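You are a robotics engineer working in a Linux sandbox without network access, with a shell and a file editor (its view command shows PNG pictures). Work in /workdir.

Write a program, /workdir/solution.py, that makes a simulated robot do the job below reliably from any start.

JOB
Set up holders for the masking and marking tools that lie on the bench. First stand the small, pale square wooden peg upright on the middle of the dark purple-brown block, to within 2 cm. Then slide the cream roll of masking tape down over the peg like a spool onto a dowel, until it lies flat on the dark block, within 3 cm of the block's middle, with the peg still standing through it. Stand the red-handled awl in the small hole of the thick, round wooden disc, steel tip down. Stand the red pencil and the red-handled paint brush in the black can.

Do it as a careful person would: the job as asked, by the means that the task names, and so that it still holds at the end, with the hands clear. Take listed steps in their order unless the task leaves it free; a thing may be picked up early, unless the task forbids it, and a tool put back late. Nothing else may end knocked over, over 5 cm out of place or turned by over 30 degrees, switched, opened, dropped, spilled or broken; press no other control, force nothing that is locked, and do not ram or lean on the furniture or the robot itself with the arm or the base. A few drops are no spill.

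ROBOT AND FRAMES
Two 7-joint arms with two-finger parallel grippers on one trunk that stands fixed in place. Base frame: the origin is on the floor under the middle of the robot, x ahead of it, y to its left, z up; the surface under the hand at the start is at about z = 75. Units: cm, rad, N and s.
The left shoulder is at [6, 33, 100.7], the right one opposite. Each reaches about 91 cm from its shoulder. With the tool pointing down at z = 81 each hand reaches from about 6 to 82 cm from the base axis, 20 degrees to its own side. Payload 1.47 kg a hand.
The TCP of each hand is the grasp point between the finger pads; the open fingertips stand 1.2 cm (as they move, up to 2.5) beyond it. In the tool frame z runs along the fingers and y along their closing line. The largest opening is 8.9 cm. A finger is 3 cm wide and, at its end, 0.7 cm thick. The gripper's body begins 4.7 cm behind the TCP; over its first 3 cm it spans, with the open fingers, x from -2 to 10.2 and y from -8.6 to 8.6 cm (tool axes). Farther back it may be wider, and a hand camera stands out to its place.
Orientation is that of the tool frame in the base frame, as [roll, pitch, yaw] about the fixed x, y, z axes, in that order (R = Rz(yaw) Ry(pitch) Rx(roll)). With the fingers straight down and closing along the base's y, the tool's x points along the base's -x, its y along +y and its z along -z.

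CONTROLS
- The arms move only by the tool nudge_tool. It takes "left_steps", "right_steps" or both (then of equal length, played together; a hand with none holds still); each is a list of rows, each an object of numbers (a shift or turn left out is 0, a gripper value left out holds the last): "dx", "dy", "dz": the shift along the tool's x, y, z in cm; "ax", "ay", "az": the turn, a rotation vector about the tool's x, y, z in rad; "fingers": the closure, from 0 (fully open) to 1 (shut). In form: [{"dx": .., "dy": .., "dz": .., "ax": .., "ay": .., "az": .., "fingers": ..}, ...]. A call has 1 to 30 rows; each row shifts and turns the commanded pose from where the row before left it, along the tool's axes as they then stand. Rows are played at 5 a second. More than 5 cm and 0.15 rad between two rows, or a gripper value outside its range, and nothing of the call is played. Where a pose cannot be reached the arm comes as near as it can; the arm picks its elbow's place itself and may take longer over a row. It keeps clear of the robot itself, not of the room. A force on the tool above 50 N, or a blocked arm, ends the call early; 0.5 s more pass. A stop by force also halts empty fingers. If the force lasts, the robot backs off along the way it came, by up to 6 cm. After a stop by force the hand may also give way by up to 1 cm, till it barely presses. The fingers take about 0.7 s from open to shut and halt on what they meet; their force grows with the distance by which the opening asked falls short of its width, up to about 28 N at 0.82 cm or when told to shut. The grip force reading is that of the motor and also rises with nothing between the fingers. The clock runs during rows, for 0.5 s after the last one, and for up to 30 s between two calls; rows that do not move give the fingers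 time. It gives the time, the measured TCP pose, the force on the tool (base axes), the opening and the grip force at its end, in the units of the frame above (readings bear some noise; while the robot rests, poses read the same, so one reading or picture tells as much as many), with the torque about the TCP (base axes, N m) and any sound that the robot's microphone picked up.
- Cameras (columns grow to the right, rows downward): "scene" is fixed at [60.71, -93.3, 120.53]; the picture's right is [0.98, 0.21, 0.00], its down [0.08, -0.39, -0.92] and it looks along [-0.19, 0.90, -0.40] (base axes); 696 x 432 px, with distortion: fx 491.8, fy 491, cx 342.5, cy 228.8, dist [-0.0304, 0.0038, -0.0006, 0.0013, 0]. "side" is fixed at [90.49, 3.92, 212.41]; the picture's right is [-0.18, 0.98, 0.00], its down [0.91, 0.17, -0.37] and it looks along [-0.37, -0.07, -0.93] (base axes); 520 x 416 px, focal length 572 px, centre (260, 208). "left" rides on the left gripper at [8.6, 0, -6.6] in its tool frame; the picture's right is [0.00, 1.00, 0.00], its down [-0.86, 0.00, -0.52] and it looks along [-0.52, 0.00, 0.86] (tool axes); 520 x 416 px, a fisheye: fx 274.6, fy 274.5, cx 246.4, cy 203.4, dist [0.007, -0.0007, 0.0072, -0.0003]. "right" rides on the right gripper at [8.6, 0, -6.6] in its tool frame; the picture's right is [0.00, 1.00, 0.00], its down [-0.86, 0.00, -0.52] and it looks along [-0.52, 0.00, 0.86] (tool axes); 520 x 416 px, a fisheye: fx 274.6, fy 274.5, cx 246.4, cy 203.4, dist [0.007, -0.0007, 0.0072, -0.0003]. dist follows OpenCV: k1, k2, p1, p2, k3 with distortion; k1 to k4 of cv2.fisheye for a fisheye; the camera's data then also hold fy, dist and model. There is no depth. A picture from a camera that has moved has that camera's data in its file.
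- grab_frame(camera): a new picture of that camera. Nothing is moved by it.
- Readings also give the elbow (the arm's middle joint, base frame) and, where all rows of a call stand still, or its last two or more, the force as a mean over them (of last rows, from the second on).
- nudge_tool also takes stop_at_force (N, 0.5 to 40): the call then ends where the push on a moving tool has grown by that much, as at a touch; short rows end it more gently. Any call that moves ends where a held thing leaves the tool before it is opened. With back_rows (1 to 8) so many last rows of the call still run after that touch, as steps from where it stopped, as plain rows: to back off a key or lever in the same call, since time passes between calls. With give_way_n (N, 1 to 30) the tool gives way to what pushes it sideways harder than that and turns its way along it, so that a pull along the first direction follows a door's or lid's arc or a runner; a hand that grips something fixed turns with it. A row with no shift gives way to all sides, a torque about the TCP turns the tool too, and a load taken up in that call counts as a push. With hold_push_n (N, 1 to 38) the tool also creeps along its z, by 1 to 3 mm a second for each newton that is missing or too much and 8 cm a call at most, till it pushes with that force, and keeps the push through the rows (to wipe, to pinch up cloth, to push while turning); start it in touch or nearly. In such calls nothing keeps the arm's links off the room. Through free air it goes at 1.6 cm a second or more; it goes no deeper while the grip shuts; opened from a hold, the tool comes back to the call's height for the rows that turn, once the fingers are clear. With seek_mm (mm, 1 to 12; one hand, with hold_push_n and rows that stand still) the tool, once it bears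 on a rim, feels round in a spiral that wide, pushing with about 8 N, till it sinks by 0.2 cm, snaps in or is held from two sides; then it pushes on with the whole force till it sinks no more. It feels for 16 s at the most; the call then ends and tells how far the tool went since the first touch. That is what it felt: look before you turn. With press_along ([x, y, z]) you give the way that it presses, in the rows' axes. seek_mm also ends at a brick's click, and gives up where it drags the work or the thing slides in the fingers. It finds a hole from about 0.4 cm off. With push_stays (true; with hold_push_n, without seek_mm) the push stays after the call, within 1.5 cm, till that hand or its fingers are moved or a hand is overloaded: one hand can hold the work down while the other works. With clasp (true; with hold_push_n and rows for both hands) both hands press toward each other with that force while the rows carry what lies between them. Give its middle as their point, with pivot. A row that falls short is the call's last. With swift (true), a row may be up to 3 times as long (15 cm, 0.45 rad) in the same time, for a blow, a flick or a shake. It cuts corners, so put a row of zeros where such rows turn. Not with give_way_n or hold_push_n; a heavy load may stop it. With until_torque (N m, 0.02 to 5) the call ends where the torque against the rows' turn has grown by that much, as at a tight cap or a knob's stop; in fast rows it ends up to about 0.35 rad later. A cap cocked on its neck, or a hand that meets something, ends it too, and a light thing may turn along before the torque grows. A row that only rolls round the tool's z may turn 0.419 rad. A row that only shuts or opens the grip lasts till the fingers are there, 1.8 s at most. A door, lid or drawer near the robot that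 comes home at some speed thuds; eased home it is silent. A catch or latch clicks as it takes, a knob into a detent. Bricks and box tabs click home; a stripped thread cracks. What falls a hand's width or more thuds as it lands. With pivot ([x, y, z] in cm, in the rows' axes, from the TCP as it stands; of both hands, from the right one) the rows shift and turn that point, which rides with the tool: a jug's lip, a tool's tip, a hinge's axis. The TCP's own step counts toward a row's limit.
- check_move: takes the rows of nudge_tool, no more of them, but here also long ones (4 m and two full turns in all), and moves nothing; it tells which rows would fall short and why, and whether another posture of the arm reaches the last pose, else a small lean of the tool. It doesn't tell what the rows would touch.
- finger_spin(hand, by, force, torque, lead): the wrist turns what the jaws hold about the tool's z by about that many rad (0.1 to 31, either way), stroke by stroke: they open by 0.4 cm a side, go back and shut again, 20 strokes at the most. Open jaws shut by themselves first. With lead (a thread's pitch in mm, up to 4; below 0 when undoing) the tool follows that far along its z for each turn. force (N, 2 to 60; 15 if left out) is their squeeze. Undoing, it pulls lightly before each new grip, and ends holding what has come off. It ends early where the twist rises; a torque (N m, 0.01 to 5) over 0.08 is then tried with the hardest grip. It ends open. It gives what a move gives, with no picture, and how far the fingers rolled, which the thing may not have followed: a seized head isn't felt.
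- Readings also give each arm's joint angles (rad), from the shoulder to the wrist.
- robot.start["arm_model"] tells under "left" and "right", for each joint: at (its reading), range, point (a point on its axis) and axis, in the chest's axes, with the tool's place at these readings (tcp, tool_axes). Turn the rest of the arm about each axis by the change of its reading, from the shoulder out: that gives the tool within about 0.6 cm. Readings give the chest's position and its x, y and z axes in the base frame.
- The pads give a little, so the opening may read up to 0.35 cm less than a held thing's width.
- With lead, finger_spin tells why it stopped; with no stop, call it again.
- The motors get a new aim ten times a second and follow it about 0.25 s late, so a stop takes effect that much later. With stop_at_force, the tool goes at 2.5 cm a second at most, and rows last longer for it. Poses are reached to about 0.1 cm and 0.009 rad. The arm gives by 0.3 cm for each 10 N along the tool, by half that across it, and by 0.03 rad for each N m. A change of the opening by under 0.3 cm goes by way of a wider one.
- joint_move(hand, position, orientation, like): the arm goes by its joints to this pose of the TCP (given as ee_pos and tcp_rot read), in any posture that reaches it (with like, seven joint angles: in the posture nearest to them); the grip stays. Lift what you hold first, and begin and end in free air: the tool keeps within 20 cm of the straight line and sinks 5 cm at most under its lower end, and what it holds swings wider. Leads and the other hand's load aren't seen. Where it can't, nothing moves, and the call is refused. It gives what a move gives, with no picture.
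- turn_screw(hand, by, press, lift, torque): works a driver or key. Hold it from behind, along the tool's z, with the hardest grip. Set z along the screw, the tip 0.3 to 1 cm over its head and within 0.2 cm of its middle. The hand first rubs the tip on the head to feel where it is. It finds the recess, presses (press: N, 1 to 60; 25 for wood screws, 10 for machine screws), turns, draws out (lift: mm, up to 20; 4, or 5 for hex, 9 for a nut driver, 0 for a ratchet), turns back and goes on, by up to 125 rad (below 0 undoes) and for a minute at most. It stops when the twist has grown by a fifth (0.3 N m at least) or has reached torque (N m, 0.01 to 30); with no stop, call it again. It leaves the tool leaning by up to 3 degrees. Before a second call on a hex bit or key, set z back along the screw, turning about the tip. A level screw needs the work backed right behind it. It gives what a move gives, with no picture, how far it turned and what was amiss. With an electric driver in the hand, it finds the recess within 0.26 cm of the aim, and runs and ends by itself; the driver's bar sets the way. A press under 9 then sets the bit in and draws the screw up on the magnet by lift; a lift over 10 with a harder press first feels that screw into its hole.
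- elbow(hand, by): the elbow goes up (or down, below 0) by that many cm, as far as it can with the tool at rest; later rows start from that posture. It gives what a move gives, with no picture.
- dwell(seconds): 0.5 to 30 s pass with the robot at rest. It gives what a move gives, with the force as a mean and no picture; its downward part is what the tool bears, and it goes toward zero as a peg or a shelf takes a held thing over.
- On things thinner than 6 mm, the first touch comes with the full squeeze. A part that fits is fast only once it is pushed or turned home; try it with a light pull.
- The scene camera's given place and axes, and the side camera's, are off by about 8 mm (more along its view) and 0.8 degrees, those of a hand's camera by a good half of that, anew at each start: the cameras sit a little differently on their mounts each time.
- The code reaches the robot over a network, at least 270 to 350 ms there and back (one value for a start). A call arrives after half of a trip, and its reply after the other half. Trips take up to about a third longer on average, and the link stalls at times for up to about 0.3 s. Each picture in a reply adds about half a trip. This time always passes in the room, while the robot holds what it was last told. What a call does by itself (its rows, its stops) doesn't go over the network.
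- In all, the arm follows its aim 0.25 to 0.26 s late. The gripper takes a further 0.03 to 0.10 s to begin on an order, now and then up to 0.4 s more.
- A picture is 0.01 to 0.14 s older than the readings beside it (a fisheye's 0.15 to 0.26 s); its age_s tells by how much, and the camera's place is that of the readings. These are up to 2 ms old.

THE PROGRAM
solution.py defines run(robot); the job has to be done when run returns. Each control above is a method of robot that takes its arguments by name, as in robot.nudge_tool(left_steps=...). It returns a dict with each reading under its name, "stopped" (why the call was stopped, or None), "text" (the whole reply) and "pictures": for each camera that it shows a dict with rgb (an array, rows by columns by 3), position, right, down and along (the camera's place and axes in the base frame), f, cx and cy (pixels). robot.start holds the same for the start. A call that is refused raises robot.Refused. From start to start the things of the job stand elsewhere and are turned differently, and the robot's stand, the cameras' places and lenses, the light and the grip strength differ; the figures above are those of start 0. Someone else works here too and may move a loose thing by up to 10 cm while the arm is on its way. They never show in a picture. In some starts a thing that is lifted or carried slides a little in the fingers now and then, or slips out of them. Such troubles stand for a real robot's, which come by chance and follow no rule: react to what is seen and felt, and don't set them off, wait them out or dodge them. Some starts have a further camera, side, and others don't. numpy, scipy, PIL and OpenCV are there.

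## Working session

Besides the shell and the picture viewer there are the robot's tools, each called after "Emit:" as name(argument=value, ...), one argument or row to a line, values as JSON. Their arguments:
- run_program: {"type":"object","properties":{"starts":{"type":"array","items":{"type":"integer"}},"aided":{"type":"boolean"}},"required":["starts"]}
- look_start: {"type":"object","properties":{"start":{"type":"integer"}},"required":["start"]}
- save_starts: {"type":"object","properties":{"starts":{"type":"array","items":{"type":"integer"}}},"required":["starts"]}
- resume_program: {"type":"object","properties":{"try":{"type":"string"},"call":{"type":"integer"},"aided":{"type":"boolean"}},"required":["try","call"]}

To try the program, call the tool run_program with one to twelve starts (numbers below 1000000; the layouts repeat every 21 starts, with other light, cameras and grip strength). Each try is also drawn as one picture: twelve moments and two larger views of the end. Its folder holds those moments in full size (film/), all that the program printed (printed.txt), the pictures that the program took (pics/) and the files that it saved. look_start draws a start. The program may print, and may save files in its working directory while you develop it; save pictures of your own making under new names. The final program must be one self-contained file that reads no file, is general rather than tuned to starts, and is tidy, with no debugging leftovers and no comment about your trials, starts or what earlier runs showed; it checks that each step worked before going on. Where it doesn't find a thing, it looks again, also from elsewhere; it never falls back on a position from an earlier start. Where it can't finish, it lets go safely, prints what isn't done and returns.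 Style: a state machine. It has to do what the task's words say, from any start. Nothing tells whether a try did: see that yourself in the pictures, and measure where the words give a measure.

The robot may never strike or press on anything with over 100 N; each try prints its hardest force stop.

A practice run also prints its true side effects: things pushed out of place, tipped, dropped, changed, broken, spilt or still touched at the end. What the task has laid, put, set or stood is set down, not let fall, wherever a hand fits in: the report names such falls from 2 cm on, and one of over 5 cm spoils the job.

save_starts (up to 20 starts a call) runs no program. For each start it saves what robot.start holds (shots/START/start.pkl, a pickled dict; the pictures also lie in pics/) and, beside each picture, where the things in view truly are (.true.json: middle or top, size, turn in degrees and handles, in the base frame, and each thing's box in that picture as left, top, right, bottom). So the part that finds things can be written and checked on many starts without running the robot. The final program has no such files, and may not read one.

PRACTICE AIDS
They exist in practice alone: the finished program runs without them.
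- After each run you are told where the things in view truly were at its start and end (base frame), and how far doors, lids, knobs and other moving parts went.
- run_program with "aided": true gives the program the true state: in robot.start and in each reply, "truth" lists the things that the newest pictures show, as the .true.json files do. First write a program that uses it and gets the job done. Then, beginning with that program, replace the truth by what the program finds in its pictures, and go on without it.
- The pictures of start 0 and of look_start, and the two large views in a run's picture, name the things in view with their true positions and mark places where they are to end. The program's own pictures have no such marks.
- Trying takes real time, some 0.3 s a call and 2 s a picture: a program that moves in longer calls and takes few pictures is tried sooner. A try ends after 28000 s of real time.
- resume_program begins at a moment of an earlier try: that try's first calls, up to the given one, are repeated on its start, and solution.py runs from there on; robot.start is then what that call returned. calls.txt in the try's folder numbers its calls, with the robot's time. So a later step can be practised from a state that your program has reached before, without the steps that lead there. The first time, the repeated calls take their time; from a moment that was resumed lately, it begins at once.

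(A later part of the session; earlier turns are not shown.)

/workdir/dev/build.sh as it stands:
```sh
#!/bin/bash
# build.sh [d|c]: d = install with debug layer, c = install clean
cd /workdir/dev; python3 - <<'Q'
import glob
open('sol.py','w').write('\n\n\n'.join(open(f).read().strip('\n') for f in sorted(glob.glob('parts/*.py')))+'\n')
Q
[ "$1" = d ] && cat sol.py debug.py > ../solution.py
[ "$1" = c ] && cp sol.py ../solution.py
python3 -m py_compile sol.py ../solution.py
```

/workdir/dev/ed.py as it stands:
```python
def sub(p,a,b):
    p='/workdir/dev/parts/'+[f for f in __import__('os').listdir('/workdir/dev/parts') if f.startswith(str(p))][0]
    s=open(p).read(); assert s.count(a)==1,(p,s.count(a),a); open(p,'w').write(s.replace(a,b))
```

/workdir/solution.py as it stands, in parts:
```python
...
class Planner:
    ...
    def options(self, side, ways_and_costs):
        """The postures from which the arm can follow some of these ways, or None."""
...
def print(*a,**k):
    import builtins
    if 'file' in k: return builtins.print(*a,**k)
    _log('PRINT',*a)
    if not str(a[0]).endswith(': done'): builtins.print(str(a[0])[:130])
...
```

```bash
cd /workdir/dev; cat parts/90_job.py
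```

```text
# --------------------------------------------------------------------------- the state machine

# Where the left camera looks down from, as (x, y, yaw in degrees); the right one mirrors it.
SURVEY_SPOTS = ((37, 7, 0), (35, 22, 40), (39, 37, 80), (53, 41, 125), (66, 34, 160),
                (66, 18, 160), (52, 14, 120), (50, 27, 100))
SURVEY_SHIFTS = ((0, 0), (3, 5), (-2, -3), (5, 0), (0, 8))  # one for each survey there may be
LOOKS = 4  # the most views for one inspection
TRIES_PER_THING = 24  # each plan and each setback counts as one
NUMERIC_FAILURES = (ValueError, IndexError, cv2.error)  # what too little to measure may raise


class State(Enum):
    SURVEY = auto()
    CHOOSE = auto()
    APPROACH = auto()
    GRASP = auto()
    CARRY = auto()
    ALIGN = auto()
    LOWER = auto()
    RELEASE = auto()
    INSPECT = auto()
    RECOVER = auto()
    LET_GO = auto()
    FINISH = auto()
    END = auto()


class Job:
    """Each state is a method that returns the next state; a Setback leads to RECOVER."""

    def __init__(self, robot):
        self.body, self.bench = Body(robot), Bench()
        self.planner = Planner(self.body, self.bench)
        can, block, disc, tape, peg, brush, pencil, awl = self.bench.things
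        first = StandPeg("stand the peg on the block", peg, block)
        self.steps = [first, ThreadTape("slide the tape over the peg", tape, first),
                      StandAwl("stand the awl in the disc", awl, disc),
                      StandPencil("stand the pencil in the can", pencil, can, brush),
                      StandBrush("stand the brush in the can", brush, can, pencil)]
        self.step, self.plan, self.way = first, None, None
        self.viewpoints = []  # from where the free hand has watched the present load
        self.unchecked = {}  # for each holder not seen since the last release, its latest step
        self.tries = Counter()
        self.surveys = 0

    def run(self):
        state = State.SURVEY
        while state is not State.END:
            try:
                state = getattr(self, state.name.lower())()
            except (Setback, *NUMERIC_FAILURES) as setback:
                print(f"{state.name}: {setback}")
                self.tries[self.step.thing] += 1
                if state is State.FINISH:
                    state = State.END
                elif self.tries[self.step.thing] > TRIES_PER_THING + 6:
                    state = State.FINISH
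                elif self.tries[self.step.thing] > TRIES_PER_THING + 3:
                    state = State.LET_GO
                else:
                    state = State.RECOVER
        undone = [step.words for step in self.steps if not self.is_done(step)]
        print("Not done: " + "; ".join(undone) if undone else "All done.")

    def is_done(self, step):
        held = self.body.load and self.body.load.thing is step.thing
        return step.is_known and not held and step.achieved()

    def may_begin(self, step):
        return not step.after or self.is_done(step.after)

    def look(self, side):
        return self.body.look(side, self.bench.pieces())

    def survey(self):
        """Look over the whole bench with both hands: calibrate, find the things, map the rest."""
        if self.surveys == len(SURVEY_SHIFTS):
            return State.CHOOSE
        spots = np.add(SURVEY_SPOTS, (*SURVEY_SHIFTS[self.surveys], 0))
        self.surveys += 1
        self.way, views = None, []
        for side in SIDES:
            self.planner.park(other_side(side))
            self.body.set_opening(side, 0)
            sign = self.body.arms[side].sign
            for x, y, yaw in spots:
                tool = turn(Z, sign * yaw) @ POINTING_DOWN @ turn(Y, 23)
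                tool[:3, 3] = (x, sign * y + 3 * (sign - 1), 114) - tool[:3, :3] @ CAMERA[:3, 3]
                if self.planner.go_to_any(side, tool[None], np.zeros(1)):
                    views.append(self.look(side))
        self.body.mountings = calibrate(views)
        for view in views:
            view.mount(self.body.mountings[view.side])
        self.find_all(views)
        for view in views:
            view.shelve()
        self.bench.map_clutter(height_map(views))
        return State.CHOOSE

    def find_all(self, views):
        """Find anew all things but those of finished steps."""
        settled = [thing for step in self.steps if self.is_done(step)
                   for thing in (step.thing, step.holder)]
        wanted = [thing for thing in self.bench.things if thing not in settled]
        for thing in wanted:
            thing.pose = None
        for thing in wanted:
            step = next((step for step in self.steps if step.thing is thing), None)
            if not (self.bench.search(thing, views, [resting(thing.shape, BENCH)], WITHIN_REACH)
                    or step and self.find(step, views, WITHIN_REACH)):
                print(f"The {thing.name} is not to be seen.")

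    def find(self, step, views, area):
        """Look for a step's thing in an area and in its place; there first if it was set down."""
        return (step.is_set_down and self.fit_in_place(step, views)
                or self.bench.search_anyhow(step.thing, views, area)
                or self.fit_in_place(step, views))

    def fit_in_place(self, step, views):
        """Fit a thing to its place, where it was brought or may have fallen. Returns the score,
        or 0 if the match is poor."""
        thing = step.thing
        guesses = [] if step.holder and step.holder.pose is None else np.array(step.guesses())
        if not len(guesses):
            return 0
        matcher = self.bench.matcher(thing, views, wary=not step.is_set_down)
        pose, score = best_first(matcher.refine(guess, step.play, tries=200)
                                 for guess in guesses[np.argsort(-matcher.score(guesses))[:4]])[0]
        if score < (0.7 if step.is_set_down else 0.85) * thing.sure:
            return 0
        thing.pose = pose
        return score

    def choose(self):
        """Plan the first step that is not done, or first move a thing that is in its way."""
        pending = [step for step in self.steps
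                   if not self.is_done(step) and self.tries[step.thing] < TRIES_PER_THING]
        if self.surveys < len(SURVEY_SHIFTS) and not all(step.is_known for step in pending):
            return State.SURVEY
        pending = [step for step in pending if step.is_known]
        ready = [step for step in pending if self.may_begin(step)]
        for holder in list(self.unchecked):
            if not ready or holder is ready[0].holder:
                self.step = self.unchecked.pop(holder)
                return State.INSPECT
        if not ready:
            return State.FINISH
        self.step, tape = ready[0], self.bench["tape"]
        self.tries[self.step.thing] += 1
        if isinstance(self.step, StandPeg) and self.step.is_covered_by(tape):
            self.step = SetAside(tape, self.bench)
        whim = min(0.5 * (self.tries[ready[0].thing] - 1), 3)
        self.plan = self.planner.transfer(self.step, whim)
        awkward = self.hemmed_in(pending[1:]) if self.plan else self.step.thing
        if awkward:
            aside = SetAside(awkward, self.bench)
            plan = self.planner.transfer(aside, whim)
            if plan:
                self.step, self.plan = aside, plan
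        if self.plan:
            return State.APPROACH
        print(f"There seems to be no way to {self.step.words}.")
        self.tries[ready[0].thing] += 7
        return State.SURVEY

    def hemmed_in(self, later_steps):
        """A thing of a later step that could no longer be picked up after the planned one."""
        thing = self.step.thing
        now, thing.pose = thing.pose, self.plan.outcome
        stuck = [step.thing for step in later_steps if step.thing is not thing
                 and distance_between(step.thing.pose, thing.pose) < 22
                 and not self.planner.can_pick(step)]
        thing.pose = now
        return stuck[0] if stuck else None

    def approach(self):
        """Come down to just over the thing, and look twice on the way for where it now is."""
        side, thing, self.way = self.plan.side, self.step.thing, None
        self.planner.park(other_side(side))
        self.body.set_opening(side, self.plan.hold.opening)
        self.way = self.planner.go(side, self.plan.options)
        if self.way is None:
            raise Setback(f"the {side} arm finds no free way to the {thing.name}")
        for close in (False, True):
            if close and self.body.glide(side, [self.way[1]], touch=5):
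                raise Setback(f"the hand met something over the {thing.name}")
            views, before = [self.look(side)], thing.pose
            if not self.bench.follow(thing, views) or has_moved(before, thing.pose):
                raise Setback(f"the {thing.name} is not where it was")
            self.bench.glance_over(views, thing)
            self.way = thing.pose @ inv(before) @ self.way
            if self.planner.hand_room(self.way, self.plan.hold.opening, thing) < -0.1:
                raise Setback(f"there is no room for the hand at the {thing.name}")
        return State.GRASP

    def grasp(self):
        """Go down on the thing, shut the fingers and lift it."""
        side, thing, goal = self.plan.side, self.step.thing, self.way[2]
        for step in self.steps:
            if step.thing is thing:
                step.place, step.is_set_down = None, False
        if self.body.glide(side, [raised(goal, 0.3)], 0.4, touch=4):
            raise Setback(f"the fingers met something at the {thing.name}")
        if not isinstance(thing.shape, Rod):
            self.body.glide(side, [goal], 0.4, touch=4)
        elif self.body.glide(side, [raised(goal, -0.3)], 0.08, touch=2.5):
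            self.body.glide(side, [raised(self.body.tool(side), 0.1)])
        self.body.set_opening(side, 0)
        self.body.load, self.viewpoints = Load(side, thing, inv(goal) @ thing.pose), []
        self.check_grip()
        self.body.glide(side, [self.way[1]], 0.8)
        self.body.glide(side, [self.way[0]])
        self.check_grip()
        return State.CARRY

    def holds_load(self):
        width = self.plan.hold.width
        return max(0.25, 0.6 * width - 0.3) < self.body.opening(self.plan.side) < width + 0.9

    def check_grip(self):
        if not self.holds_load():
            raise Setback(f"the {self.step.thing.name} is not between the fingers")

    def watch_load(self):
        """Look with both hands at how the load sits in the fingers. Returns the views."""
        load, views = self.body.load, [self.look(side) for side in SIDES]
        self.check_grip()
        if not self.bench.follow_held(load.thing, views, self.body.pads(load.side)):
            raise Setback(f"the {load.thing.name} cannot be made out in the hand")
        load.grip = inv(self.body.tool(load.side)) @ load.thing.pose
        return views

    def carry(self):
        """Bring the load to a hover over its place."""
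        load, self.way = self.body.load, None
        self.planner.park(other_side(load.side))
        ways = self.planner.place_ways(self.step, load, self.body.opening(load.side))
        options = self.planner.options(load.side, ways)
        self.way = options and self.planner.go(load.side, options)
        if self.way is None:
            words = self.step.words
            self.set_load_aside()
            raise Setback(f"with this grip there is no way to {words}")
        self.check_grip()
        self.step.place = self.way[2] @ load.grip
        return State.ALIGN

    def set_load_aside(self):
        self.step.place = None
        self.step = SetAside(self.body.load.thing, self.bench)

    def align(self):
        """Watch the load and its holder with both cameras until the one hangs over the other."""
        step, load = self.step, self.body.load
        guide, grip = step.guide and step.guide.pose, load.grip
        planned = self.way @ grip
        self.post_observer()
        for attempt in range(7):
            views = self.watch_load()
            if has_moved(grip, load.grip):
                raise Setback(f"the {load.thing.name} has slid in the fingers")
            moved = np.eye(4)
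            if step.guide:
                self.check_holder(views, guide)
                step.sharpen(views)
                moved = step.guide.pose @ inv(guide)
            self.way = moved @ planned @ inv(load.grip)
            step.place = moved @ planned[2]
            now, wanted = load.thing.cloud, placed(self.way[1], load.cloud)
            lowest = wanted[:, 2] < wanted[:, 2].min() + 1
            if attempt and norm((now - wanted)[lowest, :2].mean(0)) < step.aim * (1 + attempt / 5):
                return State.LOWER
            height = self.body.tool(load.side)[2, 3] - self.way[1][2, 3]
            if self.body.glide(load.side, [raised(self.way[1], max(height - 3, 0)), self.way[1]],
                               touch=5):
                raise Setback(f"the {load.thing.name} met something over its place")
        raise Setback(f"the {load.thing.name} does not come to hang over its place")

    def post_observer(self):
        """Have the free hand's camera watch the load's lower end, across the fingers if it can."""
        load, observer = self.body.load, other_side(self.body.load.side)
        across = self.body.tool(load.side)[:3, 1]
        focus = np.r_[load.thing.position[:2], load.thing.bottom - 3]

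        def wish(ways):
            return 5 * (1 - np.abs(unit(ways * (1, 1, 0)) @ across)) + 4 * ways[:, 2] ** 2

        if not self.planner.aim_camera(observer, focus, wish, self.viewpoints[-3:], load.thing,
                                       self.step.guide):
            self.planner.shunned[load.side].append(self.body.joints(load.side))
        self.viewpoints.append((self.body.tool(observer) @ CAMERA)[:3, 3])

    def check_holder(self, views, expected):
        """See that the step's guide is where it is expected; else find it and what goes with it."""
        step = self.step
        if self.bench.follow(step.guide, views):
            if not has_moved(expected, step.guide.pose):
                return
        elif (not self.bench.search_anyhow(step.guide, views, around(step.guide.position, 22))
              and len(self.viewpoints) > 2):
            self.set_load_aside()
            step.guide.pose = None
            raise Setback(f"the {step.guide.name} is not to be seen")
        for earlier in self.steps_on(step.holder):
            if earlier.thing not in (step.thing, step.guide):
                self.bench.follow(earlier.thing, views)
        if step.holder is not step.guide:
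            self.bench.follow(step.holder, views)
        raise Setback(f"the {step.guide.name} is not where it was")

    def steps_on(self, holder):
        return [step for step in self.steps if step.holder is holder and step.place is not None
                and step.thing.pose is not None]

    def lower(self):
        """Go down until the load bears on something; that has to be at the expected height."""
        side, step, goal = self.plan.side, self.step, self.way[2]
        touched = (self.body.glide(side, [raised(goal, 0.7)], 0.3, touch=3)
                   or self.body.glide(side, [raised(goal, -0.7)], 0.1, touch=3))
        self.check_grip()
        if isinstance(step, StandAwl) and abs(step.foot[2] - step.holder.top) < 0.6:
            self.body.feel_for_hole(side)
        short = self.body.tool(side)[2, 3] - goal[2, 3]
        if short > step.slack:
            raise Setback(f"the {step.thing.name} stopped {short:.1f} cm over its place")
        if not touched:
            self.watch_load()
            if not step.achieved():
                raise Setback(f"the {step.thing.name} did not come to bear on anything")
        step.is_set_down = True
        return State.RELEASE

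    def release(self):
        """Open the fingers a little and draw the hand up."""
        side = self.plan.side
        self.drop_load()
        self.body.set_opening(side, self.body.opening(side) + self.step.leeway)
        self.body.glide(side, [raised(self.body.tool(side), 2.5)], 0.4)
        self.rise(side)
        return State.INSPECT

    def drop_load(self):
        """Note that the hand is empty, and that what was done so far may have been disturbed."""
        self.body.load = None
        self.unchecked = {step.holder: step for step in self.steps if self.is_done(step)}

    def rise(self, side):
        """Go straight up to the height of the hover."""
        tool = self.body.tool(side)
        if self.way is not None and tool[2, 3] < self.way[0][2, 3] - 0.5:
            self.body.glide(side, [raised(tool, self.way[0][2, 3] - tool[2, 3])])

    def inspect(self):
        """Find out where the step's thing has come to be, and what else was put on its holder,
        looking from more and more sides."""
        step, views, self.way = self.step, [], None
        if not step.is_known:
            return State.CHOOSE
        brought = step.holder and step.place is not None
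        missing = self.steps_on(step.holder) if brought else [step]
        subjects = [other.thing for other in missing] + [step.holder if brought else None]
        focus = np.r_[step.thing.position[:2], min(step.thing.position[2], BENCH + 8)]
        side = SIDES[int(focus[1] < 0)]
        self.planner.park(other_side(side))
        while missing and len(views) < LOOKS:
            self.planner.aim_camera(side, focus, lambda ways: 8 * np.abs(ways[:, 2] - 0.85),
                                    [view.eye for view in views], *subjects)
            views.append(self.look(side))
            if len(views) > 1:
                if brought:
                    self.bench.follow(step.holder, views)
                missing = [other for other in missing if not self.locate(other, views, focus)]
        for other in missing:
            other.thing.pose = None
        self.bench.glance_over(views, *subjects)
        if brought:
            self.unchecked.pop(step.holder, None)
            print(f"{step.words}: {'done' if self.is_done(step) else 'not done'}")
        return State.CHOOSE

    def locate(self, step, views, focus):
        """Whether a step's thing is found. Before the last view, only a clear match counts, and
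        only where the thing was set down."""
        if len(views) < LOOKS:
            return step.is_set_down and self.fit_in_place(step, views) > step.thing.sure
        return self.find(step, views, around(focus, 28))

    def recover(self):
        """Get the hand clear, then go on with the load or look for the thing."""
        if not self.plan:
            return State.CHOOSE
        side, load = self.plan.side, self.body.load
        if load and not self.holds_load():
            self.drop_load()
            self.body.set_opening(side, max(self.plan.hold.opening, self.body.opening(side) + 1))
        self.rise(side)
        if not self.body.load:
            return State.INSPECT
        if self.tries[load.thing] > TRIES_PER_THING or not self.may_begin(self.step):
            self.set_load_aside()
        return State.CARRY

    def let_go(self):
        """As a last resort, lower what is held until it bears on something, and let go of it."""
        load = self.body.load
        if not load:
            return State.CHOOSE
        tool = self.body.tool(load.side)
        self.way = [tool]
        with suppress(Setback):
            self.body.glide(load.side, [raised(tool, BENCH - 1 - load.thing.bottom)], 0.4, touch=3)
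        return State.RELEASE

    def finish(self):
        for side in SIDES:
            self.planner.park(side)
        return State.END


def run(robot):
    Job(robot).run()
```

```bash
cd /workdir/dev; cat parts/70_planner.py | head -232
```

```text
# ------------------------------------------------------------------------------------ planning

TRAVEL = 0.35  # the cost of a radian of joint travel


def other_side(side):
    return SIDES[side == "left"]


def sphere_gaps(a, a_radii, b, b_radii):
    """For each row of spheres a, the least gap to the spheres b."""
    distances = norm(a[..., :, None, :] - b[..., None, :, :])
    return (distances - a_radii[:, None] - b_radii).min((-1, -2))


def crowding(room):
    """The cost of having so little room."""
    return 6 * np.exp(-room / 0.8) if room > 0.15 else np.inf


@dataclass
class Load:
    """A thing in a hand; the grip is its pose in the tool's frame."""
    side: str
    thing: Thing
    grip: np.ndarray

    @property
    def cloud(self):
        return placed(self.grip, self.thing.shape.cloud)


@dataclass
class Options:
    """Ways that an arm can follow, the postures in which they begin, and their costs."""
    ways: np.ndarray
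    joints: np.ndarray
    costs: np.ndarray

    def cheapest_from(self, joints):
        costs = self.costs + TRAVEL * norm(self.joints - joints)
        best = np.argmin(costs)
        return self.ways[best], self.joints[best], costs[best]


@dataclass
class Plan:
    """How a thing is to be picked up, and where that is expected to bring it."""
    side: str
    hold: object
    options: Options
    cost: float
    outcome: np.ndarray


class Planner:
    def __init__(self, body, bench):
        self.body, self.bench = body, bench
        self.shunned = {side: [] for side in SIDES}  # postures that did not serve

    def hand_room(self, way, opening, *left_out, floor=BENCH - 0.15):
        """How much room the hand has along a way; below 0 it would hit something."""
        points, spare = hand_cloud(round(opening, 1), 0.7)
        hand = placed(way, points)
        if (hand[..., 2] - 1.5 * spare).min() < floor:
            return -1.0
        return (self.bench.clearance(hand, *left_out) - spare).min()

    def load_room(self, way, load, *left_out):
        carried = placed(way, load.cloud)
        carried = np.linspace(carried[:-1], carried[1:], 4)
        return self.bench.clearance(carried, load.thing, *left_out).min() + 0.1

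    def arm_room(self, side, spheres):
        """How much room the arm has from the bench, from what stands there and from itself."""
        forearm, radii = spheres[:, Arm.FOREARM], Arm.RADII
        room = np.minimum(self.bench.clearance(forearm, *self.carried_by(side)),
                          forearm[..., 2] - BENCH)
        return np.minimum((room - radii[Arm.FOREARM]).min(1),
                          sphere_gaps(spheres[:, Arm.HAND], radii[Arm.HAND],
                                      spheres[:, Arm.UPPER_ARM], radii[Arm.UPPER_ARM]))

    def carried_by(self, side):
        load = self.body.load
        return [load.thing] if load and load.side == side else []

    def taken_by_other(self, side):
        """Spheres around the other arm, followed by those that it may take up as it puts a load
        down."""
        other = other_side(side)
        spheres = self.body.arms[other].spheres(self.body.joints(other)[None])[1][0]
        drops = (0, 8, 16) if self.carried_by(other) else (0,)
        return np.vstack([spheres - drop * Z for drop in drops]), np.tile(Arm.RADII, len(drops))

    def room(self, side, joints):
        """How much room an arm with all that it holds has in each posture, as things stand."""
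        tool, spheres = self.body.arms[side].spheres(joints)
        others = self.taken_by_other(side)
        points = placed(tool, hand_cloud(round(self.body.opening(side), 1), 1.5)[0])
        rooms = [self.arm_room(side, spheres), sphere_gaps(spheres, Arm.RADII, *others)]
        if self.carried_by(side):
            carried = placed(tool, self.body.load.cloud[::3])
            points = np.hstack([points, carried])
            rooms.append(sphere_gaps(carried, np.zeros(1), *others))
        rooms += [self.bench.clearance(points, *self.carried_by(side)).min(1),
                  points[..., 2].min(1) - BENCH]
        return np.min(rooms, 0)

    def options(self, side, ways_and_costs):
        """The postures from which the arm can follow some of these ways, or None."""
        if not ways_and_costs:
            return None
        arm, (ways, costs) = self.body.arms[side], map(np.array, zip(*ways_and_costs))
        wrists = ways[:, -1, :3, 3] - 24.7 * ways[:, -1, :3, 2]
        costs = np.where(norm(wrists - arm.pivots[1]) < 72, costs, np.inf)
        chosen = np.argsort(costs)[:min(60, np.isfinite(costs).sum())]
        if not len(chosen):
            return None
        seeds = arm.seeds(ways[chosen, 0], self.body.joints(side))
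        index = np.repeat(chosen, seeds.shape[1])
        first, fine = arm.solve(ways[index, 0], seeds.reshape(-1, 7), 26, 18)
        joints, strain = first, 0
        for goals in np.moveaxis(ways[index], 1, 0):
            further, reached = arm.solve(goals, joints, 6)
            room = self.arm_room(side, arm.spheres(further)[1])
            fine &= reached & (room > 1) & (np.abs(further - joints).max(1) < 0.9)
            strain = np.maximum(strain, arm.strain(further) + norm(further - joints)
                                + 2 * np.exp(-np.maximum(room, 0) / 3))
            joints = further
        if not fine.any():
            return None
        strain += sum(3 * (norm(first - posture) < 0.8) for posture in self.shunned[side])
        return Options(ways[index[fine]], first[fine], (costs[index] + strain)[fine])

    def pick_ways(self, thing, hold):
        """Ways of the tool from a hover by a close look to the grip, and their costs."""
        ways = []
        for grip in thing.pose @ hold.tools:
            if grip[2, 2] < -0.5:
                lowest = placed(grip, hand_cloud(round(hold.opening, 1), 0.7)[0])[:, 2].min()
                close = raised(grip, max(thing.top + 1.5 - lowest, 3))
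                way = np.array([raised(close, 4) @ shift(z=-7), close, grip])
                load = Load(None, thing, inv(grip) @ thing.pose)
                room = min(self.hand_room(way, hold.opening, thing),
                           self.hand_room(way[2:], hold.width, thing, floor=BENCH - 0.4),
                           self.load_room(way[:2], load) + 0.5)
                ways.append((way, crowding(room)))
        return ways

    def place_ways(self, step, load, width):
        """Ways of the tool from a hover by the holder's mouth to the goal, and their costs."""
        ways, opening = [], width + step.leeway
        for entry, goal, cost in step.targets(load.grip):
            way = np.array([raised(entry, 5), entry, goal]) @ inv(load.grip)
            room = self.hand_room(way, opening, load.thing, step.brushed, floor=BENCH - 0.7)
            if room > 0:
                room = min(room, self.load_room(way, load, step.holder, step.brushed))
            ways.append((way, cost + crowding(room)))
        return ways

    def can_pick(self, step):
        return any(self.options(side, ways) for hold in step.holds()
                   for ways in [self.pick_ways(step.thing, hold)] for side in SIDES)

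    def transfer(self, step, whim):
        """The cheapest plan for one arm to pick up the step's thing and put it down, or None.
        Each hold gets a chance cost of up to the whim, so that a new try may use another."""
        holds = [replace(hold, cost=hold.cost + whim * RANDOM.random()) for hold in step.holds()]
        ranked = [(hold.cost + min(cost for _, cost in ways), hold, ways) for hold in holds
                  if (ways := self.pick_ways(step.thing, hold))]
        plans, bound = [], np.inf
        for rank, hold, ways in sorted(ranked, key=lambda entry: entry[0]):
            if rank >= bound or len(plans) > 7:
                break
            if any(np.array_equal(hold.tools, plan.hold.tools) for plan in plans):
                continue
            picks = {side: options for side in SIDES if (options := self.options(side, ways))}
            load = Load(None, step.thing, inv(hold.tools[0]))
            ways = self.place_ways(step, load, hold.width) if picks else []
            for side, pick in picks.items():
                place = self.options(side, ways)
                if place:
                    onward = TRAVEL * cdist(pick.joints, place.joints) + place.costs
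                    pick.costs += onward.min(1) + hold.cost
                    _, joints, cost = pick.cheapest_from(self.body.joints(side))
                    outcome = place.cheapest_from(joints)[0][-1] @ load.grip
                    plans.append(Plan(side, hold, pick, cost, outcome))
                    bound = min(bound, cost - 2.5)
        return min(plans, key=lambda plan: plan.cost, default=None)

    def route(self, side, goal):
        """Postures that lead the arm to the goal through free air, or None. A load is kept low
        and over the bench if that can be done."""
        arm, start = self.body.arms[side], self.body.joints(side)
        ends = np.array([start, goal])
        rooms = self.room(side, ends)
        if rooms[1] < 0.5:
            return None
        margin = min(3.0, rooms.min() - 0.3)
        places = arm.forward(ends)[0][:, :3, 3]

        def free(joints, leeway):
            place = arm.forward(joints)[0][:, :3, 3]
            low = np.minimum(places.min(0), (36, 99, 999)) - leeway * np.array([0.3, 1, 1])
            within = ((place > low) & (place < places.max(0) + leeway)).all(1)
            return within & (self.room(side, joints) > margin)

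        for leeway in (12, 22, 50) if self.carried_by(side) else (25, 50):
            blend, noise = RANDOM.random((600, 1)), RANDOM.normal(size=(600, 7))
            nodes = start + blend * (goal - start) + noise * RANDOM.random((600, 1)) * leeway / 35
            nodes = np.clip(nodes, arm.low + 0.35, arm.high - 0.35)
            nodes = np.vstack([ends, nodes[free(nodes, leeway)][:120]])
            lengths, checked = cdist(nodes, nodes) + 0.3, set()
            while len(checked) < 150:
                costs, before = dijkstra(lengths, indices=1, return_predecessors=True)
                if np.isinf(costs[0]):
                    break
                path = [0]
                while path[-1] != 1:
                    path.append(before[path[-1]])
                for i, j in set(zip(path, path[1:])) - checked:
                    checked.add((i, j))
                    between = np.linspace(nodes[i], nodes[j], int(lengths[i, j] / 0.06))
                    if not free(between, leeway).all():
                        lengths[i, j] = lengths[j, i] = np.inf
                if np.isfinite(lengths[path[:-1], path[1:]]).all():
                    return nodes[path]
        return None

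    def go(self, side, options):
        """Bring the arm to the beginning of a cheap one of the ways. Returns that way, or None."""
        for _ in range(4):
```

```bash
cd /workdir/dev; cat parts/60_bench.py; cat mock.py | head -60
```

```text
# ----------------------------------------------------------------------------------- the bench

# How far a pose may shift and turn when it is fitted anew.
RESTING = np.array([0.3, 0.3, 0.005, 0.0005, 0.0005, 0.06])
LOOSE = np.array([0.5, 0.5, 0.5, 0.1, 0.1, 0.1])
GRIPPED = np.array([0.4, 0.1, 0.4, 0.05, 0.08, 0.04])
SLIDING = np.array([1.3, 0, 1.6, 0, 0.25, 0])
TUMBLING = np.array([1.2, 1.2, 1.2, 0.4, 0.4, 0.2])


def resting(shape, level, attitude=np.eye(4)):
    """The pose of a shape that rests on a level surface above the origin."""
    return raised(attitude, level - placed(attitude, shape.cloud)[:, 2].min())


def around(point, reach):
    return tuple((middle - reach, middle + reach) for middle in point[:2])


def best_first(fits):
    return sorted(fits, key=lambda fit: -fit[1])


class Bench:
    """What is known of the bench: the things of the job and the clutter around them."""

    def __init__(self):
        self.things = things_of_the_job()
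        self.cells = plane_grid(BENCH, 1.0)
        self.flat = np.zeros(self.cells.shape[:2], bool)
        # For each thing, how it was seen at its first place: (pose, maker of a matcher).
        self.first_sights = {thing: [] for thing in self.things}
        self.set_clutter(np.full(self.flat.shape, 22.0))

    def __getitem__(self, name):
        return next(thing for thing in self.things if thing.name == name)

    def others(self, *left_out):
        return [thing for thing in self.things if thing.pose is not None and thing not in left_out]

    def set_clutter(self, heights):
        solid = (np.arange(40) < heights[..., None] + 0.5) & (heights[..., None] > 0)
        self.clutter = ndimage.distance_transform_edt(~solid) - 0.5

    def map_clutter(self, heights):
        """Take from a height map all that stands on the bench but the things of the job."""
        known = ~np.isnan(heights)
        filled = ndimage.binary_closing(known, iterations=2)
        self.flat = ndimage.binary_erosion(filled, iterations=3)
        clouds = np.vstack([thing.cloud for thing in self.others()])
        apart = KDTree(clouds[:, :2]).query(self.cells[..., :2])[0]
        for thing in self.others():
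            if not isinstance(thing.shape, Rod):
                apart[norm(self.cells[..., :2] - thing.position[:2]) < 3] = 0
        heights = np.where(known & (apart > 1.3), heights, 0)
        labels, count = ndimage.label(heights > 1.2)
        index = np.arange(count + 1)
        real = ((ndimage.sum(labels > 0, labels, index) >= 12)
                & (ndimage.maximum(apart, labels, index) > 3.5))
        heights = np.where(real[labels], heights, 0)
        heights = np.where(known | (apart < 1.3), heights, ndimage.maximum_filter(heights, 7))
        self.set_clutter(np.where(~known & (self.cells[..., 0] > 77), 22.0, heights))

    def clearance(self, points, *left_out):
        """How far the points are from the clutter, the robot's mast and the things."""
        cells = np.moveaxis(points - self.cells[0, 0], -1, 0)
        room = ndimage.map_coordinates(self.clutter, cells, order=1, mode="nearest")
        room = np.minimum(room, norm(points[..., :2]) - 7)
        for thing in self.others(*left_out):
            near = norm(points - thing.position) < 19
            room[near] = np.minimum(room[near], thing.distance(points[near]))
        return room

    def pieces(self, *left_out):
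        return [placed(thing.pose, piece) for thing in self.others(*left_out)
                for piece in thing.shape.pieces]

    def matcher(self, thing, views, wary=False):
        """A wary one cannot take another red rod for the one that it is to match."""
        matcher = Matcher(thing.shape, views, self.pieces(thing))
        for other in self.others(thing):
            if wary and isinstance(thing.shape, Rod) and isinstance(other.shape, Rod):
                matcher.blank_out(other.cloud)
        return matcher

    def search(self, thing, views, rests, area, tumbled=False):
        """Look in an area for a thing that rests in one of these ways, or else is tumbled. If it
        is there, take its pose and return True."""
        matcher = self.matcher(thing, views, wary=tumbled)
        fits = [matcher.refine(proposal @ twin, RESTING) for rest in rests
                for proposal, twin in product(matcher.proposals(rest, area, 3),
                                              thing.shape.look_alikes)]
        for level, _ in best_first(fits)[:24 if tumbled else 0]:
            guess = matcher.roam(level, TUMBLING, frame(level[:3, 3]), 600)[0]
            pose, score = matcher.refine(guess, LOOSE)
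            fits.append((unrolled(pose) if thing.name in ("awl", "pencil") else pose, 0.88 * score))
        lenience = 0.68 if tumbled and thing.name == "tape" else 1  # a tilted roll matches poorly
        for pose, score in best_first(fits):
            if score > lenience * thing.sure and self.is_plausible(thing, pose, score):
                thing.pose = pose
                if thing.name == "peg" and abs(pose[2, 2]) < 0.7:
                    self.tell_ends_apart(thing, matcher)
                self.note_sight(thing, views)
                return True
        return False

    def search_anyhow(self, thing, views, area):
        """Look for a thing that may have fallen over, or may lie or lean on something."""
        attitudes = [np.eye(4)] + ([turn(Y, 90)] if thing.name == "peg" else [])
        rests = [resting(thing.shape, BENCH + level, attitude)
                 for level in (0, 2.3, 4.5, 9) for attitude in attitudes]
        return self.search(thing, views, rests, area, tumbled=True)

    def note_sight(self, thing, views):
        sights, wanted = self.first_sights[thing], 4 if thing.name == "peg" else 1
        if len(sights) < wanted and not (sights and has_moved(sights[0][0], thing.pose)):
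            sights.append((thing.pose, partial(Matcher, thing.shape, views, self.pieces(thing))))

    def is_part_of_another(self, thing, pose):
        spots = placed(pose, thing.shape.spots)
        return any((other.distance(spots) < 0).mean() > 0.2 for other in self.others(thing))

    def is_plausible(self, thing, pose, score):
        """A match has to lie level on the bench or to rest on something, without being in it. And
        it must not be a look-alike that already lay there when the thing was first seen."""
        cloud = placed(pose, thing.shape.cloud)
        height = cloud[:, 2].min() - BENCH
        lies_level = height < 0.7 and np.abs(pose[2, :3]).max() > 0.9995
        if height < -0.5 or not (lies_level or self.clearance(cloud, thing).min() < 1.5):
            return False
        if self.is_part_of_another(thing, pose) or any(
                other.distance(cloud).min() < -0.35
                for other in self.others(thing) if other.lies_on_bench):
            return False
        return all(first().refine(pose, LOOSE)[1] < 0.75 * score
                   for origin, first in self.first_sights[thing][:1]
                   if distance_between(origin, pose) > 9)

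    def tell_ends_apart(self, peg, matcher):
        """Turn the pose of a peg that lies so that, by its grain, the former top is its top."""
        before = unit(sum((first().grain(pose) for pose, first in self.first_sights[peg]),
                          np.zeros((2, 33))))
        now = max(matcher.grain(peg.pose), key=norm)
        if (before @ now[::-1]).max() > (before @ now).max():
            peg.pose = peg.pose @ turn(X, 180)

    def follow(self, thing, views):
        """Fit a thing at rest to new views, also if it was moved. Tells whether it is there."""
        matcher = self.matcher(thing, views)
        pose, score = matcher.refine(thing.pose, RESTING)
        if distance_between(pose, thing.pose) > 0.5:
            score = 0
        rest = shift(*-thing.position[:2]) @ thing.pose
        if score < thing.sure and self.search(thing, views, [rest], around(thing.position, 22)):
            return True
        if score > 0.7 * thing.sure:
            thing.pose = pose
            self.note_sight(thing, views)
        return score > 0.7 * thing.sure

    def follow_held(self, thing, views, pads):
        """Fit a thing between a hand's pads to new views, also if it has slid or turned there.
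        Tells whether it could be made out."""
        matcher = self.matcher(thing, views)
        on_pads = placed(pads, np.array(list(product((-1.5, 0, 1.5), (0,), (-1.5, 0, 1.5)))))

        def are_held(poses):
            return thing.shape.distance(placed(inv(poses), on_pads)).min(1) < 0.6

        slid = matcher.roam(thing.pose, SLIDING, pads, 1200, are_held)
        fits = [matcher.refine(pose, GRIPPED, pads) for pose in (thing.pose, *slid[:2])]
        pose, score = max(fits, key=lambda fit: fit[1] + 0.03 * (fit is fits[0]))
        if score > 0.6 * thing.sure:
            thing.pose = pose
        return score > 0.6 * thing.sure

    def glance_over(self, views, *left_out):
        """Notice if things that are in good sight have been moved."""
        for thing in self.others(*left_out):
            matcher = self.matcher(thing, views)
            if (thing.lies_on_bench and matcher.coverage(thing.pose, 45) > 0.7
                    and matcher.refine(thing.pose, RESTING)[1] < 0.8 * thing.sure):
                self.follow(thing, views)
"""mock.py SEED world...  (seed 0 = as seen; else things are moved by up to 10 cm and turned)"""
from rec import *
import os,time,io,contextlib
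def world(name):
    f=f'/tmp/w_{name}.pkl'
    if not os.path.exists(f):
        R=Rec(sorted(glob.glob(f"/workdir/runs/*_start{name}"))[-1].split("/")[-1]); n=[k for k,s in R.snaps.items() if len(s['calls'])>8][:8][-1]
        pickle.dump((R.snaps[n]['poses'],R.maps[0],R.start),open(f,'wb'))
    return pickle.load(open(f,'rb'))
class Mock:
    class Refused(Exception): pass
    def __init__(s,start):
        s.start=start; s.r=dict(start); s.arms={h:Arm(h,start) for h in SIDES}; s.travel=0; s.moves=0; s.minroom=9
    def put(s,h,q):
        T=s.arms[h].forward(q[None])[0][0]; s.travel+=np.abs(q-s.r[h+'_joint angles']).max()
        s.minroom=min(s.minroom,np.minimum(q-s.arms[h].low,s.arms[h].high-q).min())
        s.r=dict(s.r); s.r.update({h+'_joint angles':q,h+'_ee_pos':T[:3,3],h+'_tcp_rot':Rotation.from_matrix(T[:3,:3]).as_euler('xyz'),'stopped':None})
    def joint_move(s,hand,position,orientation,like):
        s.moves+=1; s.put(hand,np.array(like)); return s.r
    def nudge_tool(s,left_steps=None,right_steps=None,stop_at_force=None):
        h='left' if left_steps else 'right'; s.r['stopped']=None
        for r in left_steps or right_steps:
            if 'fingers' in r: s.r[h+'_grip_width']=8.88*(1-r['fingers']) or s.shut(); continue
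            q=np.array(s.r[h+'_joint angles']); T=s.arms[h].forward(q[None])[0][0]@frame([r['dx'],r['dy'],r['dz']],Rotation.from_rotvec([r['ax'],r['ay'],r['az']]).as_matrix())
            s.put(h,s.arms[h].solve(T[None],q[None],5)[0][0])
            if stop_at_force==3 and r['dx']**2+r['dy']**2+r['dz']**2<.0121 and r is (left_steps or right_steps)[7]: s.r['stopped']='force'; break
        return s.r
class J(Job):
    def survey(s):
        s.surveys=9
        if s.plan is None and s.bench.things[0].pose is None:
            for t in s.bench.things: t.pose=s.poses[t.name]
            s.bench.clutter,s.bench.flat=s.map[0].astype(float),s.map[1]
            if s.seed:
                g=np.random.default_rng(s.seed)
                for t in s.bench.things:
                    p0=t.pose
                    if t.name=='peg' and s.seed%2: p0=shift(*p0[:2,3])@resting(t.shape,BENCH,turn(Y,90))
                    for k in range(300):
                        t.pose=shift(*p0[:2,3]+g.uniform(-9,9,2))@turn(Z,g.uniform(0,360))@shift(*-p0[:2,3])@p0; c=t.cloud
                        ij=np.rint(c-s.bench.cells[0,0]).astype(int)
                        if c[:,0].min()>33 and c[:,0].max()<75 and abs(c[:,1]).max()<58 and s.bench.flat[ij[:,0],ij[:,1]].all() and s.bench.clearance(c,t).min()>1.5: break
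                    else: t.pose=p0
        return State.CHOOSE
    def fit_in_place(s,step,*a):
        if step.place is None: return False
        if step is s.step and step.thing.name=='pencil' and step.holder:
            G=np.array(step.guesses()); d=-unit(s.hand[:3,2]*(1,1,0)); up=G[:,:3,0]*np.sign(G[:,2:3,0]); 
            step.thing.pose=G[np.argmax(-up@(turn(Z,RANDOM.normal()*20)[:3,:3]@d)-norm((G[:,:3,3]-step.holder.position)[:,:2])*.1)]
        return True
    def choose(s):
        t=time.time(); r=super().choose()
        if r is State.SURVEY: print({t.name:t.pose[:3,[0,3]].T.round(1).tolist() for t in s.bench.things})
        if r is State.APPROACH:
            p=s.plan; w=p.options.cheapest_from(s.body.joints(p.side))[0]
            print(f'  {s.step.words[:22]:22} {p.side:5} hold {p.hold.cost:.1f} cost {p.cost:4.1f} room {s.planner.hand_room(w,p.hold.opening,s.step.thing):.1f} t {time.time()-t:.0f}',end=' ')
        return r
    def release(s):
        l=s.body.load; s.hand=s.body.tool(l.side); print('| room %.1f'%min(s.planner.hand_room(s.way,s.body.opening(l.side)+s.step.leeway,l.thing,s.step.brushed,floor=70),s.planner.load_room(s.way,l,s.step.holder,s.step.brushed)))
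        return super().release()
```

```bash
cd /workdir/dev; PYTHONPATH=. python3 - <<'Q'
from ed import sub
sub(70, """        for _ in range(4):
            way, goal, cost = options.cheapest_from""", """        for _ in range(7):
            way, goal, cost = options.cheapest_from""")
Q
bash build.sh c; cd ..; awk 'length>100' solution.py | wc -l; wc -l solution.py; python3 -m pyflakes solution.py 2>&1 | head; grep -n -i -E "truth|debug|pickle|open\(|imwrite|start [0-9]|run [0-9]" solution.py; md5sum solution.py; rm -rf dev/parts_017; cp -r dev/parts dev/parts_017
python3 - <<'Q'
import ast,re
src=open('/workdir/solution.py').read()
t=ast.parse(src)
names=set()
for n in ast.walk(t):
    if isinstance(n,(ast.FunctionDef,ast.ClassDef)): names.add(n.name)
    if isinstance(n,(ast.Import,ast.ImportFrom)):
        for a in n.names: names.add((a.asname or a.name))
    if isinstance(n,ast.Name) and isinstance(n.ctx,ast.Store): names.add(n.id)
    if isinstance(n,ast.Attribute) and isinstance(n.ctx,ast.Store): names.add(n.attr)
print([n for n in names if len(re.findall(r'\b'+n+r'\b',src))<2])
Q
```

```text
0
2129 solution.py
python3.13: No module named pyflakes
4e3cc001c88566c7189e7bcd3edf033d  solution.py
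['__getitem__', 'inspect', 'choose', 'let_go', 'recover', 'finish']
```

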